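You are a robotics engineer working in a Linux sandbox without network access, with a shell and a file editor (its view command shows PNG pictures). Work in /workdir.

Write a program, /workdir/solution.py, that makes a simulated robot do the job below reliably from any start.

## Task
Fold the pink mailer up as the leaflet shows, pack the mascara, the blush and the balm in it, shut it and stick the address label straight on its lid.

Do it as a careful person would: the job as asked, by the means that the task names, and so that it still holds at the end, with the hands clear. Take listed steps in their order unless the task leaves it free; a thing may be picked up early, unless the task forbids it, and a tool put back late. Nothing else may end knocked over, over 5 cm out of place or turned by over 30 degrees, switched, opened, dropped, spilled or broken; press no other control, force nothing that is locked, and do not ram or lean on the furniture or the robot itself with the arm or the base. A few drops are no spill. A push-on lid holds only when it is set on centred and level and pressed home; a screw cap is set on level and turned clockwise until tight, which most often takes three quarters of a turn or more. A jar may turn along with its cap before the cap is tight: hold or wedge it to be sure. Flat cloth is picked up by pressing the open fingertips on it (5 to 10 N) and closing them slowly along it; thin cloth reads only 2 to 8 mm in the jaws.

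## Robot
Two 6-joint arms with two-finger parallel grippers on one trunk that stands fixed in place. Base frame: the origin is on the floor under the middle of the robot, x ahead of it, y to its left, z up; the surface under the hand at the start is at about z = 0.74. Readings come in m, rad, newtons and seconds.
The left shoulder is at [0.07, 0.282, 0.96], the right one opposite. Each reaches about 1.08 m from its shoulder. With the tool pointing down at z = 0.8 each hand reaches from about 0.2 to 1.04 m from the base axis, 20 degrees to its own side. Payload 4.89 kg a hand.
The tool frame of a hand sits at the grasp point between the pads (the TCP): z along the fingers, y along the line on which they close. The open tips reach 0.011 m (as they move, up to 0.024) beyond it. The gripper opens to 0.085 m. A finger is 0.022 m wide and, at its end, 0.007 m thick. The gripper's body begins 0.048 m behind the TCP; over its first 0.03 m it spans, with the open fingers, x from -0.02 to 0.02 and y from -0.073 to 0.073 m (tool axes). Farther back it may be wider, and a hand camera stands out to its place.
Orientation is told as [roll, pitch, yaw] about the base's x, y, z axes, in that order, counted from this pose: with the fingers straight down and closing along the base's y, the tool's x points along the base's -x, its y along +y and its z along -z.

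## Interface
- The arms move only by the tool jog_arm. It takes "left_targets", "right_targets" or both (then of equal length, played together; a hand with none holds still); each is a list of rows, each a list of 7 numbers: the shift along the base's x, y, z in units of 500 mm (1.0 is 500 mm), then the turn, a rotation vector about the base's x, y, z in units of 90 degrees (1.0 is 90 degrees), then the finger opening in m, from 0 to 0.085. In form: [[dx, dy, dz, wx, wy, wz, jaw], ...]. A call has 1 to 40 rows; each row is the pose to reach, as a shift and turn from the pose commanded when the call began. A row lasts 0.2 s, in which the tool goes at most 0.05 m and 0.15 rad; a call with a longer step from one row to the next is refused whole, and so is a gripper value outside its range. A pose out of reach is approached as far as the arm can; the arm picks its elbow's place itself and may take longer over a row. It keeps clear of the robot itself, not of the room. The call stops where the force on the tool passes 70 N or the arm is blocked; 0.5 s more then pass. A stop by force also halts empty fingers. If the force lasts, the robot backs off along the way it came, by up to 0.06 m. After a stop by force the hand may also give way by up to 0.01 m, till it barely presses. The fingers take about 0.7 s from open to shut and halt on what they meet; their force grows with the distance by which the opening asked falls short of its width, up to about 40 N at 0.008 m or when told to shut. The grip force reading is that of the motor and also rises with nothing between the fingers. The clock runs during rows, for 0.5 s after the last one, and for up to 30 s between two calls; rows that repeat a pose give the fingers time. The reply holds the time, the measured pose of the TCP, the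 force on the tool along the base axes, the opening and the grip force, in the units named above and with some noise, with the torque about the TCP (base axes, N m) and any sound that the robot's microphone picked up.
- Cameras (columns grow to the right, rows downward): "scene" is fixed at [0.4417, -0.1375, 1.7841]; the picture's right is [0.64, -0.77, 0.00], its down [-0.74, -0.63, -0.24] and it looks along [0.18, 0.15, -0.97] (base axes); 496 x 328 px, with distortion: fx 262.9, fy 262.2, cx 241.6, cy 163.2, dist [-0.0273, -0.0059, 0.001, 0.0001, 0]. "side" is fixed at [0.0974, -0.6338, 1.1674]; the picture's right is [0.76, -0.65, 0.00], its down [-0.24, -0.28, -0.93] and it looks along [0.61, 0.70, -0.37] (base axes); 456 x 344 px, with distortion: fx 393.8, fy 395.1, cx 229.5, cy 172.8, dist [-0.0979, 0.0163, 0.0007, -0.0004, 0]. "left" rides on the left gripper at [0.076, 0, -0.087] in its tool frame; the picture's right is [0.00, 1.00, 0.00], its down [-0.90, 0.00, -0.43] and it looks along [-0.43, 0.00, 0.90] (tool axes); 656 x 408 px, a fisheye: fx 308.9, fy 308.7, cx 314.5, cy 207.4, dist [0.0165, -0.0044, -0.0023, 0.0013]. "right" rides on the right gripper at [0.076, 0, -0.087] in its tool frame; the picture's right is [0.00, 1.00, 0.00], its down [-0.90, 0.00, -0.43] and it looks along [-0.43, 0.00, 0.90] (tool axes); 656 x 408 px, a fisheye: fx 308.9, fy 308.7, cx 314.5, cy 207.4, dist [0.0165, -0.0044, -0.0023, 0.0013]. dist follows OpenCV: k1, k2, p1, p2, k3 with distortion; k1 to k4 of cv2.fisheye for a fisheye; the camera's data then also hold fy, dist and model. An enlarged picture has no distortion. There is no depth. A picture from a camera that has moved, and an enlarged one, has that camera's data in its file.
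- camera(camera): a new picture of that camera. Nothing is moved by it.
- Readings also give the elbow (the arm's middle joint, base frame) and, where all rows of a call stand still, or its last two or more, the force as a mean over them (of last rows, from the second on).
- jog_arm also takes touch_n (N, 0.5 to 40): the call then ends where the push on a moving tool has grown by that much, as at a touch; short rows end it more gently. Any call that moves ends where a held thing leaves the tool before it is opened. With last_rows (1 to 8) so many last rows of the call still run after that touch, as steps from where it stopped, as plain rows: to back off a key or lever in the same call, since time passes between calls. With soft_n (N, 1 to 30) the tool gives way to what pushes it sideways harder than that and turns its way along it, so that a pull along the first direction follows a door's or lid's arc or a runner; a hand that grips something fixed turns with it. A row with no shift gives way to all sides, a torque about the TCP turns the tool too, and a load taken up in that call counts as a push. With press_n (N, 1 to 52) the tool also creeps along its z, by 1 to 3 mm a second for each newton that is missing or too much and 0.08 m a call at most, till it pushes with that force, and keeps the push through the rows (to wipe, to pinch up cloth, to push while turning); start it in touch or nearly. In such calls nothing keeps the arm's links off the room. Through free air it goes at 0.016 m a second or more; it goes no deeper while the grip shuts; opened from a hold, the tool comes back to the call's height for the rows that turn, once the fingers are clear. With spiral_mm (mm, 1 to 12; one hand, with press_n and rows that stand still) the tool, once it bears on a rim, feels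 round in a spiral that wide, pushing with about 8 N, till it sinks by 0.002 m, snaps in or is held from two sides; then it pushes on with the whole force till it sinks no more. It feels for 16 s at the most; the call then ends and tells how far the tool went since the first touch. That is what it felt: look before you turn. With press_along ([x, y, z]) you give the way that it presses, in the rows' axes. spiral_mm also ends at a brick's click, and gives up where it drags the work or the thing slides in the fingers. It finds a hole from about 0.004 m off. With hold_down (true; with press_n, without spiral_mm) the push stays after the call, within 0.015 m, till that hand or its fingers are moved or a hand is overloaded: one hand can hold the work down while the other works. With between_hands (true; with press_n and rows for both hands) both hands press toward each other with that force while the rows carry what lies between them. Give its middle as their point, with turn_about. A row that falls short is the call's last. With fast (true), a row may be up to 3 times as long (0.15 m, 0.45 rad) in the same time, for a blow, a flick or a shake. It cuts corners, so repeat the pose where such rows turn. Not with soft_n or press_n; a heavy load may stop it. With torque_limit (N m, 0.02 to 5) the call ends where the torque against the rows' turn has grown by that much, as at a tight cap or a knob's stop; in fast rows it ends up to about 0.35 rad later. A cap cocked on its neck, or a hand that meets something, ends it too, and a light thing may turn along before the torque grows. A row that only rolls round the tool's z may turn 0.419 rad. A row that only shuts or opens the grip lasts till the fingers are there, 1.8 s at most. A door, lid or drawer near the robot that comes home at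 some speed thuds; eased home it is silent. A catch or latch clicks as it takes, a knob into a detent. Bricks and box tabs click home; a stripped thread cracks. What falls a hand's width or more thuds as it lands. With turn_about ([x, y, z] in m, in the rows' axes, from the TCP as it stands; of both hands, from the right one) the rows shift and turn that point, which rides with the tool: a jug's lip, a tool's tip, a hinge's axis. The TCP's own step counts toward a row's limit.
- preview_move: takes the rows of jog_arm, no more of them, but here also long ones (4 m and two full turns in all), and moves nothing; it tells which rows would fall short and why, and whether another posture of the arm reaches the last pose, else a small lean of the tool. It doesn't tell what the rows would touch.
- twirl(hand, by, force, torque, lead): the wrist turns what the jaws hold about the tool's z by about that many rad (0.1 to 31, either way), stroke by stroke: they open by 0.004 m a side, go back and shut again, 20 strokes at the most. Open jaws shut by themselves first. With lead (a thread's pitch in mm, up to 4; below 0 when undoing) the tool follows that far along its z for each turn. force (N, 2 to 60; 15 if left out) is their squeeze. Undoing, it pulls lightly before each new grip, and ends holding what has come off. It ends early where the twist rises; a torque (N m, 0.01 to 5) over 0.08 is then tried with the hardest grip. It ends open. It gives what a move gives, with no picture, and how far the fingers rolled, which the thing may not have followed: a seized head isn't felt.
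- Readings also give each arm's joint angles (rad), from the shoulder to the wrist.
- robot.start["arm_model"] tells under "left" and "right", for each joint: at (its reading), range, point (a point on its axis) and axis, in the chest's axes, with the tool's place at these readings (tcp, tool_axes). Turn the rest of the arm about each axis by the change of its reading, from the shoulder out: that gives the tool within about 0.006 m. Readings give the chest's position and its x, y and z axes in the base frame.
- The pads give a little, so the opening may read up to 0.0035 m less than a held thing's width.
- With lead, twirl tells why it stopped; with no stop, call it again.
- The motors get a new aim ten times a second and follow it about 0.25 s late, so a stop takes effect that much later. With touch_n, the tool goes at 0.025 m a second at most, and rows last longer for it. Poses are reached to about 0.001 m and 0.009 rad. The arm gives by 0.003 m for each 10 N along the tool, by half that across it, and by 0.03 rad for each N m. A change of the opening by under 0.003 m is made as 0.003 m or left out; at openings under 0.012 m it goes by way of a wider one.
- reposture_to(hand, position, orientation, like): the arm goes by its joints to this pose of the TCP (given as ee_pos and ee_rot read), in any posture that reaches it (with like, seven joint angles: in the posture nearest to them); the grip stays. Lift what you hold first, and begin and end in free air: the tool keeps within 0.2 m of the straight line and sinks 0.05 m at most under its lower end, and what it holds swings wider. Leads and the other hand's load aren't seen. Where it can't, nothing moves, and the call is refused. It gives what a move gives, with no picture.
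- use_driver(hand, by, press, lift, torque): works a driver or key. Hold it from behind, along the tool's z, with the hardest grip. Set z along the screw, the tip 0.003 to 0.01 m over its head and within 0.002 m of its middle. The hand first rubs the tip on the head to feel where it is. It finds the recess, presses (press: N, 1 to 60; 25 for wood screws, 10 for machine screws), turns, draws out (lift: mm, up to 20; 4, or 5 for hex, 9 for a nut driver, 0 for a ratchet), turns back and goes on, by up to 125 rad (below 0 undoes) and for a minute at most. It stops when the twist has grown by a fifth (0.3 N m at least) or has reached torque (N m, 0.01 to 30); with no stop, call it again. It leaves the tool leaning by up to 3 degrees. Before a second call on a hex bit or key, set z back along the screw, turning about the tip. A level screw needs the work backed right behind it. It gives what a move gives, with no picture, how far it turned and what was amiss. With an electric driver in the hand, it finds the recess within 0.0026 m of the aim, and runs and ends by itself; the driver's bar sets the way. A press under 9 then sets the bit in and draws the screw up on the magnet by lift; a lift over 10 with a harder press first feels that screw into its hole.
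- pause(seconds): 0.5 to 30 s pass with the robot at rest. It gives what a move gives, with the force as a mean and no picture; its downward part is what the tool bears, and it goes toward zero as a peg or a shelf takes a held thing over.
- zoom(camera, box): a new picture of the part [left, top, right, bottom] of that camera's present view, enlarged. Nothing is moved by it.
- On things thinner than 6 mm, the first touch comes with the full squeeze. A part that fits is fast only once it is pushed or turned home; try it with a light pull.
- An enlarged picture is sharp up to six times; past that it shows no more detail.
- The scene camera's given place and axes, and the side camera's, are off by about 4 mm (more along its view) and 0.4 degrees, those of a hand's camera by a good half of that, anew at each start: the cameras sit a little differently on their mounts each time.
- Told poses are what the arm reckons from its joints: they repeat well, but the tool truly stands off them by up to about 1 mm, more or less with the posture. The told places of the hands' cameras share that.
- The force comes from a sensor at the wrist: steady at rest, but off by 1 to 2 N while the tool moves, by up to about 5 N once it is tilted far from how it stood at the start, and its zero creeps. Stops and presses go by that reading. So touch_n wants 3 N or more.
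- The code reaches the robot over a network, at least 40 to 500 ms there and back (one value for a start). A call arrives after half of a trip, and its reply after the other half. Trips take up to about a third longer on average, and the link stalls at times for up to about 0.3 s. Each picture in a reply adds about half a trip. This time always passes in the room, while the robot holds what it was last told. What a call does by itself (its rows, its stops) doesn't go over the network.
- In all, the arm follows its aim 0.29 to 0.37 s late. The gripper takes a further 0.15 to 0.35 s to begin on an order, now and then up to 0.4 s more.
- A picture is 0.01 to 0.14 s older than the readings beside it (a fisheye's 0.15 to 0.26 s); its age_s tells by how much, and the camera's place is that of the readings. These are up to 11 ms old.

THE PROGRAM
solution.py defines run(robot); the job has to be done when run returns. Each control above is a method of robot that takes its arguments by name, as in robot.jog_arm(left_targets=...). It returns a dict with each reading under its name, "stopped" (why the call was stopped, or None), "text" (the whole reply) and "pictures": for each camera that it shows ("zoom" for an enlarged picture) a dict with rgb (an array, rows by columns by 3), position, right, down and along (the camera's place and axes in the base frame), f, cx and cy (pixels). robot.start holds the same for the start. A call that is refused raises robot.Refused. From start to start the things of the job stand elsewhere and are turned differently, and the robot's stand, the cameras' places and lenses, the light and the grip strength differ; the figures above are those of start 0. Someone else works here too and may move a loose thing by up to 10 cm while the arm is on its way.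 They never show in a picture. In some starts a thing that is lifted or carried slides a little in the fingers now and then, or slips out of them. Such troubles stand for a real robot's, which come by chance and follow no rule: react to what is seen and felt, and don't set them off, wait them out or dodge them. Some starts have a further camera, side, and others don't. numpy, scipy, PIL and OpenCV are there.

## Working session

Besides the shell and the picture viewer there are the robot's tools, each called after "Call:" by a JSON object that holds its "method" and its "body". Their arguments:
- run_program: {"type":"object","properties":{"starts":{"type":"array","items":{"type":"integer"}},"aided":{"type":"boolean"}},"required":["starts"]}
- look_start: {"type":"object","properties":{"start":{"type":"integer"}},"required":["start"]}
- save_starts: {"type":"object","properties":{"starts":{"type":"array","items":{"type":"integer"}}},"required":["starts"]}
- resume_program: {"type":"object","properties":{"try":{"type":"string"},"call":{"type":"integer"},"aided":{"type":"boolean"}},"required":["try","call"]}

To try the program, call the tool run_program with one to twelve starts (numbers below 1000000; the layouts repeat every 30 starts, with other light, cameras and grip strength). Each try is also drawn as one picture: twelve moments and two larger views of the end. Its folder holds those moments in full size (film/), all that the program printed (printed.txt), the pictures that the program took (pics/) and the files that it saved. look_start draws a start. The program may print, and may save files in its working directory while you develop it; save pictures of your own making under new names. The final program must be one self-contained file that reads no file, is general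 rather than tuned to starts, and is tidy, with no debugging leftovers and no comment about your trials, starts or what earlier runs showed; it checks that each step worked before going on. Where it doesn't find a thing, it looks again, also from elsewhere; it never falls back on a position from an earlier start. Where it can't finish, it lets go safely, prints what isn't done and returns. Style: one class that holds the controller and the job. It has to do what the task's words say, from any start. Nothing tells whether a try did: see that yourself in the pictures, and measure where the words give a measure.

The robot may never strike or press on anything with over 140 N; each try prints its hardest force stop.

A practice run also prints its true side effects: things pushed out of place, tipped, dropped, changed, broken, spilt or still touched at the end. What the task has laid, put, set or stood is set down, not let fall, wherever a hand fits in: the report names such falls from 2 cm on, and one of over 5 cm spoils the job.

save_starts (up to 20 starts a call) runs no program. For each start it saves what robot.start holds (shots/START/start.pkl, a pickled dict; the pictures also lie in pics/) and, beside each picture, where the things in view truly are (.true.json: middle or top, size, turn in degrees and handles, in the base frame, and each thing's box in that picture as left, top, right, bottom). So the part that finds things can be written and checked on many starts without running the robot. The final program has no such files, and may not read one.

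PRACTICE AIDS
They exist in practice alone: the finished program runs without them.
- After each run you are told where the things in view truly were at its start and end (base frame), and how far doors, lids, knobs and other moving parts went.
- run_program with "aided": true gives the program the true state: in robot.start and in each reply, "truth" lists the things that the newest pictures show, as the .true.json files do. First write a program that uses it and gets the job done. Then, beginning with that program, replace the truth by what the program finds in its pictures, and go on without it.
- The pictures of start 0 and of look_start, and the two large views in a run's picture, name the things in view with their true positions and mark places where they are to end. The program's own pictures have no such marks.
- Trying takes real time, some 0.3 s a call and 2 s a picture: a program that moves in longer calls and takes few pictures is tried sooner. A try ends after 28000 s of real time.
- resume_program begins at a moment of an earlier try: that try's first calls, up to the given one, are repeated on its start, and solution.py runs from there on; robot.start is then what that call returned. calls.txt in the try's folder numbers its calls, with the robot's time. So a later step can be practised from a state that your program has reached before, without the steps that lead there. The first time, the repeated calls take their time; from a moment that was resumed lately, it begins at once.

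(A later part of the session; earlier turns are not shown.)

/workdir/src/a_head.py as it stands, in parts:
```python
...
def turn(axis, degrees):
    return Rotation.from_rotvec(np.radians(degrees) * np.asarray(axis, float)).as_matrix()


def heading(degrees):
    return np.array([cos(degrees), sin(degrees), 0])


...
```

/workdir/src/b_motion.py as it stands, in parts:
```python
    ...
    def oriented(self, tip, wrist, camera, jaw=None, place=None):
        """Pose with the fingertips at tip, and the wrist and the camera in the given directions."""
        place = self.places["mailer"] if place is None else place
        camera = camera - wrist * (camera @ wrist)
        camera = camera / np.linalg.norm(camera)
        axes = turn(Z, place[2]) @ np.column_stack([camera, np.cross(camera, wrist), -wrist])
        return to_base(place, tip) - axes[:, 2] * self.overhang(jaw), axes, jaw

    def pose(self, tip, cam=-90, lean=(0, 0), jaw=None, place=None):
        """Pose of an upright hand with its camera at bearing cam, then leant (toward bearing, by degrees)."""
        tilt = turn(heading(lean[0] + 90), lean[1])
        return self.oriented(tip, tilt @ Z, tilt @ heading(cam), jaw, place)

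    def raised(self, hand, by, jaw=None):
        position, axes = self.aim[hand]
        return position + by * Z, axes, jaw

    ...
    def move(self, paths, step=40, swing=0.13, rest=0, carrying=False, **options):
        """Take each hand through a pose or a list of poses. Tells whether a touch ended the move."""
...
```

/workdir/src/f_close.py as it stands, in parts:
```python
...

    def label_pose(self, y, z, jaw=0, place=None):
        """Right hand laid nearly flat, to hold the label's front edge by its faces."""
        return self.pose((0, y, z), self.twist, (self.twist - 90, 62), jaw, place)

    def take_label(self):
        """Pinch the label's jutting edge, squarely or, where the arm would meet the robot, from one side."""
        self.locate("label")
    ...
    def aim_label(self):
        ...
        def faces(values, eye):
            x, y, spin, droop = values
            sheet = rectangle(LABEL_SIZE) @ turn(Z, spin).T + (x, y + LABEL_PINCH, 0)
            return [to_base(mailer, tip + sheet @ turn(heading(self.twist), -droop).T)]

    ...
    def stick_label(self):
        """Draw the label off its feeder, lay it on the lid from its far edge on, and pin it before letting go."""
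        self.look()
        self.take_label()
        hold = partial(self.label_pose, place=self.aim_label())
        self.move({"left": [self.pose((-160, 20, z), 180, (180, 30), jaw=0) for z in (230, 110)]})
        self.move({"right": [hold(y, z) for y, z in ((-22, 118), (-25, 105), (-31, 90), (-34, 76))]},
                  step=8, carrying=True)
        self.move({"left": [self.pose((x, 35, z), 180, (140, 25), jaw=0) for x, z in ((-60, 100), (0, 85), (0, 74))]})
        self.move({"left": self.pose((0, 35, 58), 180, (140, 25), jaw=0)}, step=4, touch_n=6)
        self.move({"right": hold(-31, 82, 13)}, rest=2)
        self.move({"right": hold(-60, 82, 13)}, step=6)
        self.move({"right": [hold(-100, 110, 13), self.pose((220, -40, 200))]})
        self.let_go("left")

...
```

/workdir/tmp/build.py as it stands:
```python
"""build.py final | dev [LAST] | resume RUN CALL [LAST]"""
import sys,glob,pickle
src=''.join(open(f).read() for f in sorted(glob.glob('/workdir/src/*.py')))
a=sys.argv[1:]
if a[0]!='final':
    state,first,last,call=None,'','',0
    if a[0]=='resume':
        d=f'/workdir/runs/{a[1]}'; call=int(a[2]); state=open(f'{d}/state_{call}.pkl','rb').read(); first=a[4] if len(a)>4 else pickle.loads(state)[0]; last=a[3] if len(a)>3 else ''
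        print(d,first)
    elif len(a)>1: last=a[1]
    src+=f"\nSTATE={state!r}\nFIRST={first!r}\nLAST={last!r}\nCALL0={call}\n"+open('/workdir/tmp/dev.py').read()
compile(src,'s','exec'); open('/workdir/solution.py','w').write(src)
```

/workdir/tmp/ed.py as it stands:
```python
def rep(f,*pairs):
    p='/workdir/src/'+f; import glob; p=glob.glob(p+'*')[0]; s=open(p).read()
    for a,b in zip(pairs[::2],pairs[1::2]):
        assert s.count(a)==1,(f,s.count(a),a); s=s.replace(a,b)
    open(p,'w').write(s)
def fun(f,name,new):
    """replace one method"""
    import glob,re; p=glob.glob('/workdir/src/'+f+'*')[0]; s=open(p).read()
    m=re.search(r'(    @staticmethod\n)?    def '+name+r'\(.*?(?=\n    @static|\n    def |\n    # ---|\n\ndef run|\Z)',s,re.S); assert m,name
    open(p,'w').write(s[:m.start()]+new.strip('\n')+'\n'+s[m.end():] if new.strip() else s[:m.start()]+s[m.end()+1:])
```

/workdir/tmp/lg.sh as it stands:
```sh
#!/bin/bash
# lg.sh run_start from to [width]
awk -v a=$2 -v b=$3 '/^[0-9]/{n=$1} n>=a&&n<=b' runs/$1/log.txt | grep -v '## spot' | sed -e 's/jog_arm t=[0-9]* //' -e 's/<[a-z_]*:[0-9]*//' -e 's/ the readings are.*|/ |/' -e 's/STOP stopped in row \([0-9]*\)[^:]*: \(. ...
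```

Call:
{"method": "resume_program", "body": {"try": "063_start13", "call": 277, "aided": true}}

```text
start 13: the program ran to its end; ended at 772 s after 82 calls; force stops 0; side effects: none; picture: runs/067_start13/film.png
truly, at the start (base frame, m): pink mailer middle [0.546, 0.097, 0.741], turned -108.0 degrees; mascara middle [0.74, 0.313, 0.749], turned 124.0 degrees; pink mailer inside top [0.55, 0.096, 0.743], turned -108.0 degrees; blush middle [0.475, 0.353, 0.748], turned 41.0 degrees; balm middle [0.487, -0.218, 0.748], turned -38.0 degrees; address label middle [0.58, -0.31, 0.815], turned -70.0 degrees; pink mailer left inner wall middle [0.61, 0.291, 0.741], turned to 0.0 degrees (shut 90.0, open 0.0); pink mailer left wall top middle [0.599, 0.258, 0.741], turned to 0.0 degrees (shut 90.0, open 0.0); pink mailer left outer wall middle [0.588, 0.225, 0.741], turned to 0.0 degrees (shut 90.0, open 0.0); label feeder middle [0.613, -0.298, 0.777], turned -70.0 degrees; pink mailer left back ear middle [0.673, 0.19, 0.741], turned to 0.0 degrees (shut 90.0, open 0.0); pink mailer right inner wall middle [0.483, -0.097, 0.741], turned to 0.0 degrees (shut 90.0, open 0.0); pink mailer right wall top middle [0.494, -0.065, 0.741], turned to 0.0 degrees (shut 90.0, open 0.0); pink mailer right back ear middle [0.594, -0.053, 0.741], turned to 0.0 degrees (shut 90.0, open 0.0); pink mailer right outer wall middle [0.504, -0.031, 0.741], turned to 0.0 degrees (shut 90.0, open 0.0); pink mailer left front ear middle [0.499, 0.247, 0.741], turned to -0.0 degrees (shut 90.0, open 0.0)
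truly, at the end (base frame, m): pink mailer middle [0.639, 0.047, 0.741], turned -90.0 degrees; mascara middle [0.642, 0.106, 0.752], turned 180.0 degrees; pink mailer inside top [0.643, 0.047, 0.743], turned -90.0 degrees; blush middle [0.646, 0.05, 0.751], turned -1.0 degrees; balm middle [0.621, -0.009, 0.751], turned -58.0 degrees; address label middle [0.527, -0.061, 0.993], turned -89.0 degrees; pink mailer right wall top middle [0.638, -0.053, 0.805], turned to 85.2 degrees (shut 90.0, open 0.0); pink mailer left wall top middle [0.639, 0.147, 0.805], turned to 84.9 degrees (shut 90.0, open 0.0); pink mailer right front ear middle [0.604, -0.053, 0.772], turned to 89.5 degrees (shut 90.0, open 0.0); pink mailer left front ear middle [0.604, 0.147, 0.772], turned to 89.5 degrees (shut 90.0, open 0.0); pink mailer right lid wing middle [0.639, -0.045, 0.779], turned to 89.0 degrees (shut 90.0, open 0.0); pink mailer left lid wing middle [0.639, 0.14, 0.779], turned to 89.0 degrees (shut 90.0, open 0.0); pink mailer lid middle [0.639, 0.047, 0.802], turned to 91.0 degrees (shut 90.0, open 0.0); pink mailer right inner wall middle [0.638, -0.049, 0.774], turned to 94.1 degrees (shut 90.0, open 0.0); pink mailer left inner wall middle [0.639, 0.144, 0.774], turned to 94.4 degrees (shut 90.0, open 0.0); pink mailer right outer wall middle [0.638, -0.056, 0.773], turned to 89.6 degrees (shut 90.0, open 0.0)
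truly, parts that move: pink mailer left inner wall turns from 90 (shut) to 0 (open) degrees: 0 at the start, 0 to 109.9 on the way, 94.4 at the end; pink mailer left wall top turns from 90 (shut) to 0 (open) degrees: 0 at the start, -0.1 to 98.8 on the way, 84.9 at the end; pink mailer left outer wall turns from 90 (shut) to 0 (open) degrees: 0 at the start, 0 to 102.2 on the way, 89.6 at the end; pink mailer left back ear turns from 90 (shut) to 0 (open) degrees: 0 at the start, -0.9 to 139.9 on the way, 89.6 at the end; pink mailer right inner wall turns from 90 (shut) to 0 (open) degrees: 0 at the start, 0 to 108.9 on the way, 94.1 at the end; pink mailer right wall top turns from 90 (shut) to 0 (open) degrees: 0 at the start, -0.1 to 99.5 on the way, 85.2 at the end; pink mailer right back ear turns from 90 (shut) to 0 (open) degrees: 0 at the start, -1 to 137.6 on the way, 89.6 at the end; pink mailer right outer wall turns from 90 (shut) to 0 (open) degrees: 0 at the start, 0 to 90.4 on the way, 89.6 at the end
Could not lay the label on the lid: not found: label
Could not lay the label on the lid: not found: label
Giving up (no success in 3 tries). Not done: lay the label on the lid; press the label on
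calls 359 t=771 real 212s M639,47,-90 LWtop=85 LIwall=94 RWtop=85 RIwall=94
```

```bash
cd /workdir && tmp/lg.sh 067_start13 289 325 250 | sed 's/| M.*//' ; ls runs/067_start13
```

```text
289 shut_lid:1066 L[-190,-80,170] F[1,0,0] w16.0 
290 shut_lid:1067 R[26,-36,83] F[-1,1,3] w45.2 
291 shut_lid:1070 R[25,-50,84] F[-1,0,2] w64.8 
292 shut_lid:1071 R[25,-55,64] F[1,-1,3] w64.4 
293 rise:277 L[-190,-80,270] F[1,-1,0] w16.0 R[25,-55,273] F[0,-1,0] w64.4 
294 view_mailer:504 L[-115,-70,291] F[1,0,0] w85.1 R[115,-69,291] F[-1,-1,0] w85.1 
## look share 0.98 at [639.5, 47.0, -90.0] err 1.5,-0.0,-0.0 lid 107/91
## look share 0.98 at [639.6, 47.0, -90.0] err 1.6,-0.0,-0.0
## STEP lay the label on the lid call 296
297 make_way:283 L[-242,0,304] F[1,0,0] w85.1 R[238,0,304] F[0,-1,0] w85.1 
298 locate:559 R[342,-17,211] F[0,-1,0] w85.1 
## measure label [ 5.   2.3 -0.1] 0.58
## locate label [ 581.  -309.7  -70.1] err 1.0,0.3,-0.1
300 preview_move t=0 take_label:1086
301 preview_move t=0 take_label:1086
302 preview_move t=0 take_label:1086
303 take_label:1090 R[386,-139,126] F[1,-1,-2] w30.4 
304 take_label:1091 R[369,-92,82] F[1,-1,-2] w30.4 
305 grip:257 R[368,-93,86] F[-3,-6,8] w1.3 
306 take_label:1094 R[379,-120,150] F[0,-1,-3] w0.4 
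307 aim_label:1106 R[0,-26,131] F[1,0,-1] w0.4 
308 aim_label:1107 L[-70,0,290] F[1,0,1] w85.1 
## held label [ 1.8  1.7  0.7 34.7] 0.69 {'name': 'address label', 'centre': [0.646, 0.046, 0.849], 'size': [0.091, 0.096, 0.0], 'yaw': -94.0, 'tilt': 36, 'foot_top_z': [0.814, 0.884]}
310 stick_label:1121 L[-160,20,110] F[1,0,1] w0.0 
311 stick_label:1122 R[-2,-36,77] F[1,0,0] w0.4 
312 stick_label:1124 L[0,35,76] F[-2,0,4] w0.0 
313 stick_label:1125 L[0,35,76] F[0,0,2] w0.0 STOP3 the force on the too
314 stick_label:1126 R[-2,-33,82] F[0,-1,-2] w12.8 
315 stick_label:1127 R[-2,-62,82] F[1,-1,-2] w12.8 
316 stick_label:1128 R[220,-40,200] F[-1,-1,0] w12.8 
317 let_go:269 L[0,35,121] F[1,0,0] w0.0 
318 rise:277 L[0,35,268] F[1,1,0] w0.0 R[221,-40,265] F[0,-1,-1] w12.8 
319 view_mailer:504 L[-116,-70,289] F[1,0,0] w84.8 R[115,-70,290] F[0,-1,0] w85.1 
## look share 0.96 at [639.9, 46.5, -90.1] err 0.9,-0.5,-0.1
## STEP lay the label on the lid call 321
322 make_way:283 L[-244,-1,303] F[1,0,0] w84.8 R[237,0,303] F[-1,-1,0] w85.1 
323 locate:559 R[342,-16,210] F[0,-1,0] w85.1 
325 rise:277 R[341,-17,279] F[0,-1,0] w85.1 
calls.txt
film
film.png
held.png
log.txt
pics
printed.txt
solution.py
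state_280.pkl
state_296.pkl
state_321.pkl
state_340.pkl
```

```bash
cd /workdir && ls runs/067_start13/film | head -20; sed -n '/^31[0-9] /p' runs/067_start13/calls.txt | head -10; grep -E '^31[1-4] ' runs/067_start13/log.txt | cut -c1-330; tmp/lg.sh 063_start14 333 342 200 | sed 's/| M.*//'
```

```text
00_0s.png
01_41s.png
02_79s.png
03_124s.png
04_175s.png
05_249s.png
06_310s.png
07_442s.png
08_615s.png
09_738s.png
10_759s.png
11_772s.png
310 708.4 s jog_arm
311 711.0 s jog_arm
312 712.9 s jog_arm
313 714.1 s jog_arm
314 715.5 s jog_arm
315 717.3 s jog_arm
316 720.9 s jog_arm
317 722.3 s jog_arm
318 723.9 s jog_arm
319 727.7 s jog_arm
311 jog_arm t=711 stick_label:1122 R[-2,-36,77] F[1,0,0] w0.4 g20 | M638,47,-90 LWtop=85 LIwall=94 RWtop=85 RIwall=94
312 jog_arm t=713 stick_label:1124 L[0,35,76] F[-2,0,4] w0.0 g17 | M638,47,-90 LWtop=85 LIwall=94 RWtop=85 RIwall=94
313 jog_arm t=714 stick_label:1125 L[0,35,76] F[0,0,2] w0.0 g16 STOP stopped in row 3 (left hand): the force on the tool changed by as much as was asked; the commanded pose now li | M638,47,-90 LWtop=85 LIwall=94 RWtop=85 RIwall=94
314 jog_arm t=716 stick_label:1126 R[-2,-33,82] F[0,-1,-2] w12.8 g0 | M638,47,-90 LWtop=85 LIwall=94 RWtop=85 RIwall=94
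333 stick_label:1089 R[0,-33,76] F[1,-2,1] w0.3 
336 stick_label:1091 L[0,34,74] F[0,0,1] w0.0 R[0,-34,76] F[2,-3,1] w0.3 
337 stick_label:1092 L[0,35,71] F[1,0,3] w0.0 R[0,-34,76] F[2,-2,1] w0.3 STOP4 the force on the too
338 stick_label:1093 R[0,-30,82] F[2,-3,2] w12.8 
339 stick_label:1094 R[-1,-60,82] F[2,-3,2] w12.8 
340 stick_label:1095 L[0,35,71] F[0,0,3] w0.0 R[219,-39,200] F[0,1,0] w12.8 
341 let_go:265 L[0,35,116] F[0,0,0] w0.0 
342 rise:273 L[0,35,268] F[0,0,0] w0.0 R[220,-39,265] F[-1,1,-1] w12.8 
```

View /workdir/runs/067_start13/held.png

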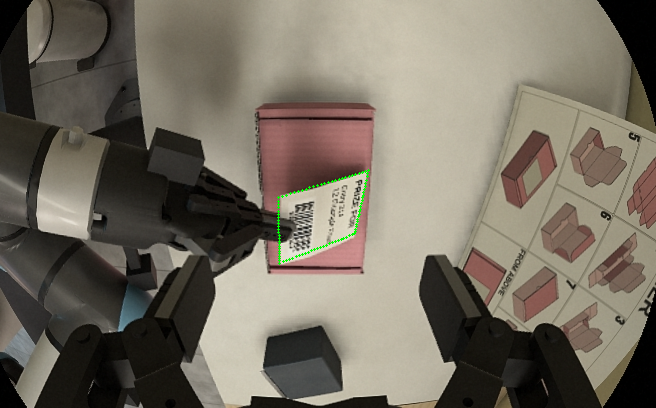

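```bash
cd /workdir; python3 - <<'E'
import sys; sys.path.insert(0,'tmp')
from ed import *
fun('f','label_pose','''
    def label_pose(self, y, z, jaw=0, place=None):
        """Right hand laid nearly flat, to hold the label's front edge by its faces."""
        axes = turn(X, -28) @ turn(Z, self.twist)
        return self.oriented((0, y, z), axes @ -Y, axes @ X, jaw, place)
''')
rep('f','turn(heading(self.twist), -droop)','turn(X, -droop)',
'''        self.move({"left": self.pose((0, 35, 58), 180, (140, 25), jaw=0)}, step=4, touch_n=6)
''','''        self.move({"left": self.raised("left", 0)}, rest=6, press_n=10, press_along=[0, 0, -1], hold_down=True)
''')
E
python3 tmp/build.py resume 067_start13 296
```

```text
/workdir/runs/067_start13 lay the label on the lid
```

Call:
{"method": "resume_program", "body": {"try": "067_start13", "call": 296, "aided": true}}

```text
start 13: the program ran to its end; ended at 764 s after 50 calls; force stops 0; side effects: none; picture: runs/068_start13/film.png
truly, at the start (base frame, m): pink mailer middle [0.546, 0.097, 0.741], turned -108.0 degrees; mascara middle [0.74, 0.313, 0.749], turned 124.0 degrees; pink mailer inside top [0.55, 0.096, 0.743], turned -108.0 degrees; blush middle [0.475, 0.353, 0.748], turned 41.0 degrees; balm middle [0.487, -0.218, 0.748], turned -38.0 degrees; address label middle [0.58, -0.31, 0.815], turned -70.0 degrees; pink mailer left inner wall middle [0.61, 0.291, 0.741], turned to 0.0 degrees (shut 90.0, open 0.0); pink mailer left wall top middle [0.599, 0.258, 0.741], turned to 0.0 degrees (shut 90.0, open 0.0); pink mailer left outer wall middle [0.588, 0.225, 0.741], turned to 0.0 degrees (shut 90.0, open 0.0); label feeder middle [0.613, -0.298, 0.777], turned -70.0 degrees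; pink mailer left back ear middle [0.673, 0.19, 0.741], turned to 0.0 degrees (shut 90.0, open 0.0); pink mailer right inner wall middle [0.483, -0.097, 0.741], turned to 0.0 degrees (shut 90.0, open 0.0); pink mailer right wall top middle [0.494, -0.065, 0.741], turned to 0.0 degrees (shut 90.0, open 0.0); pink mailer right back ear middle [0.594, -0.053, 0.741], turned to 0.0 degrees (shut 90.0, open 0.0); pink mailer right outer wall middle [0.504, -0.031, 0.741], turned to 0.0 degrees (shut 90.0, open 0.0); pink mailer left front ear middle [0.499, 0.247, 0.741], turned to -0.0 degrees (shut 90.0, open 0.0)
truly, at the end (base frame, m): mascara middle [0.641, 0.106, 0.752], turned 180.0 degrees; blush middle [0.645, 0.051, 0.751], turned -1.0 degrees; address label middle [0.64, 0.047, 0.804], turned -90.0 degrees; pink mailer lid middle [0.638, 0.047, 0.802], turned to 91.5 degrees (shut 90.0, open 0.0); pink mailer left wall top middle [0.638, 0.148, 0.805], turned to 84.9 degrees (shut 90.0, open 0.0); pink mailer left lid wing middle [0.638, 0.14, 0.779], turned to 89.0 degrees (shut 90.0, open 0.0); pink mailer front wall middle [0.576, 0.047, 0.773], turned to 89.3 degrees (shut 90.0, open 0.0); pink mailer tuck flap middle [0.579, 0.047, 0.772], turned to 88.1 degrees (shut 90.0, open 0.0); pink mailer right wall top middle [0.638, -0.053, 0.805], turned to 85.2 degrees (shut 90.0, open 0.0); pink mailer left inner wall middle [0.638, 0.144, 0.774], turned to 94.4 degrees (shut 90.0, open 0.0); pink mailer left outer wall middle [0.638, 0.151, 0.773], turned to 89.6 degrees (shut 90.0, open 0.0); pink mailer back wall middle [0.699, 0.047, 0.773], turned to 90.7 degrees (shut 90.0, open 0.0); pink mailer right lid wing middle [0.638, -0.045, 0.779], turned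 to 89.0 degrees (shut 90.0, open 0.0); pink mailer right inner wall middle [0.638, -0.049, 0.774], turned to 94.1 degrees (shut 90.0, open 0.0); pink mailer right outer wall middle [0.638, -0.056, 0.773], turned to 89.6 degrees (shut 90.0, open 0.0); label feeder middle [0.613, -0.298, 0.777], turned -70.0 degrees
truly, parts that move: pink mailer left inner wall turns from 90 (shut) to 0 (open) degrees: 0 at the start, 0 to 94.4 on the way, 94.4 at the end; pink mailer left wall top turns from 90 (shut) to 0 (open) degrees: 0 at the start, 0 to 84.9 on the way, 84.9 at the end; pink mailer left outer wall turns from 90 (shut) to 0 (open) degrees: 0 at the start, 0 to 89.6 on the way, 89.6 at the end; pink mailer left back ear turns from 90 (shut) to 0 (open) degrees: 0 at the start, 0 to 0 on the way, 0 at the end; pink mailer right inner wall turns from 90 (shut) to 0 (open) degrees: 0 at the start, 0 to 94.1 on the way, 94.1 at the end; pink mailer right wall top turns from 90 (shut) to 0 (open) degrees: 0 at the start, 0 to 85.2 on the way, 85.2 at the end; pink mailer right back ear turns from 90 (shut) to 0 (open) degrees: 0 at the start, 0 to 0 on the way, 0 at the end; pink mailer right outer wall turns from 90 (shut) to 0 (open) degrees: 0 at the start, 0 to 89.6 on the way, 89.6 at the end
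calls 346 t=764 real 110s M638,47,-90 Tflap=88 LWtop=85 LIwall=94 RWtop=85 RIwall=94
```

```bash
cd /workdir && tmp/lg.sh 068_start13 297 345 250 | sed 's/| M.*//' | grep -v "smooth_label:11[0-9][0-9] L\[[-0-9]*,[-0-9]*,\(7[2-9]\|8[0-9]\)\]"; ls runs/068_start13
```

```text
297 view_mailer:504 L[-114,-70,291] F[0,0,0] w85.1 R[115,-70,291] F[-1,-1,0] w85.1 
## look share 0.98 at [639.6, 46.9, -90.1] err 1.6,-0.1,-0.1
## STEP lay the label on the lid call 299
300 make_way:283 L[-243,0,303] F[1,0,0] w85.1 R[237,1,303] F[-1,-1,0] w85.1 
301 locate:559 R[342,-16,210] F[0,-1,0] w85.1 
## measure label [5.1 2.3 0.2] 0.58
## locate label [ 581.1 -309.7  -69.8] err 1.1,0.3,0.2
303 preview_move t=0 take_label:1087
304 preview_move t=0 take_label:1087
305 preview_move t=0 take_label:1087
306 take_label:1091 R[387,-138,125] F[1,-1,-2] w30.4 
307 take_label:1092 R[369,-91,82] F[1,-1,-2] w30.4 
308 grip:257 R[369,-89,84] F[-1,2,4] w0.4 
309 take_label:1095 R[380,-119,150] F[1,0,-3] w0.4 
310 aim_label:1107 R[0,-25,131] F[0,-1,-2] w0.4 
311 aim_label:1108 L[-69,0,290] F[0,0,1] w85.1 
## held label [ 1.1 -0.5 -0.2 35.2] 0.95 {'name': 'address label', 'centre': [0.642, 0.046, 0.848], 'size': [0.091, 0.096, 0.0], 'yaw': -90.0, 'tilt': 37, 'foot_top_z': [0.821, 0.876]}
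313 stick_label:1122 L[-160,20,110] F[1,1,0] w0.0 
314 stick_label:1123 R[-1,-33,77] F[1,-1,-1] w0.4 
315 stick_label:1125 L[1,35,74] F[0,0,0] w0.0 
316 stick_label:1126 L[1,35,70] F[2,0,9] w0.0 R[-1,-34,76] F[0,0,-4] w0.4 
317 stick_label:1127 L[0,36,70] F[1,0,9] w0.0 R[-1,-31,83] F[1,-1,-2] w12.8 
318 stick_label:1128 L[0,36,70] F[1,0,9] w0.0 R[0,-60,83] F[0,-1,-2] w12.8 
319 stick_label:1129 L[0,36,70] F[1,-1,11] w0.0 R[220,-41,201] F[-1,-1,0] w12.8 
320 let_go:269 L[0,35,110] F[1,0,1] w0.0 
321 rise:277 L[1,35,269] F[1,0,0] w0.0 R[220,-40,266] F[0,-1,0] w12.8 
322 view_mailer:504 L[-115,-70,290] F[1,0,0] w84.8 R[115,-70,290] F[0,0,0] w85.1 
## look share 0.97 at [638.6, 47.1, -89.8] err 1.6,0.1,0.2
## STEP press the label on call 324
325 make_way:283 L[-242,1,303] F[1,0,0] w84.8 R[237,-1,304] F[-1,-1,0] w85.1 
326 smooth_label:1143 L[0,0,150] F[1,-1,0] w0.0 
327 smooth_label:1145 L[1,0,71] F[1,0,1] w0.0 
328 smooth_label:1146 L[1,1,65] F[1,0,2] w0.0 STOP5 the force on the too
330 smooth_label:1145 L[-33,32,71] F[1,0,0] w0.0 
331 smooth_label:1146 L[-33,33,66] F[1,0,2] w0.0 STOP5 the force on the too
334 smooth_label:1146 L[33,33,66] F[1,0,2] w0.0 STOP5 the force on the too
337 smooth_label:1146 L[33,-34,63] F[0,0,2] w0.0 STOP5 the force on the too
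340 smooth_label:1146 L[0,-32,63] F[1,0,2] w0.0 STOP5 the force on the too
343 smooth_label:1146 L[-33,-33,63] F[1,0,2] w0.0 STOP4 the force on the too
345 back_off:293 L[-33,-34,150] F[1,0,0] w0.0 
calls.txt
film
film.png
held.png
log.txt
pics
printed.txt
solution.py
state_299.pkl
state_324.pkl
```

```bash
cd /workdir && wc -l src/*.py && cat tmp/build.py
```

```text
  155 src/a_head.py
  142 src/b_motion.py
  305 src/c_vision.py
  136 src/d_layout.py
  228 src/e_fold.py
  234 src/f_close.py
 1200 total
"""build.py final | dev [LAST] | resume RUN CALL [LAST]"""
import sys,glob,pickle
src=''.join(open(f).read() for f in sorted(glob.glob('/workdir/src/*.py')))
a=sys.argv[1:]
if a[0]!='final':
    state,first,last,call=None,'','',0
    if a[0]=='resume':
        d=f'/workdir/runs/{a[1]}'; call=int(a[2]); state=open(f'{d}/state_{call}.pkl','rb').read(); first=a[4] if len(a)>4 else pickle.loads(state)[0]; last=a[3] if len(a)>3 else ''
        print(d,first)
    elif len(a)>1: last=a[1]
    src+=f"\nSTATE={state!r}\nFIRST={first!r}\nLAST={last!r}\nCALL0={call}\n"+open('/workdir/tmp/dev.py').read()
compile(src,'s','exec'); open('/workdir/solution.py','w').write(src)
```

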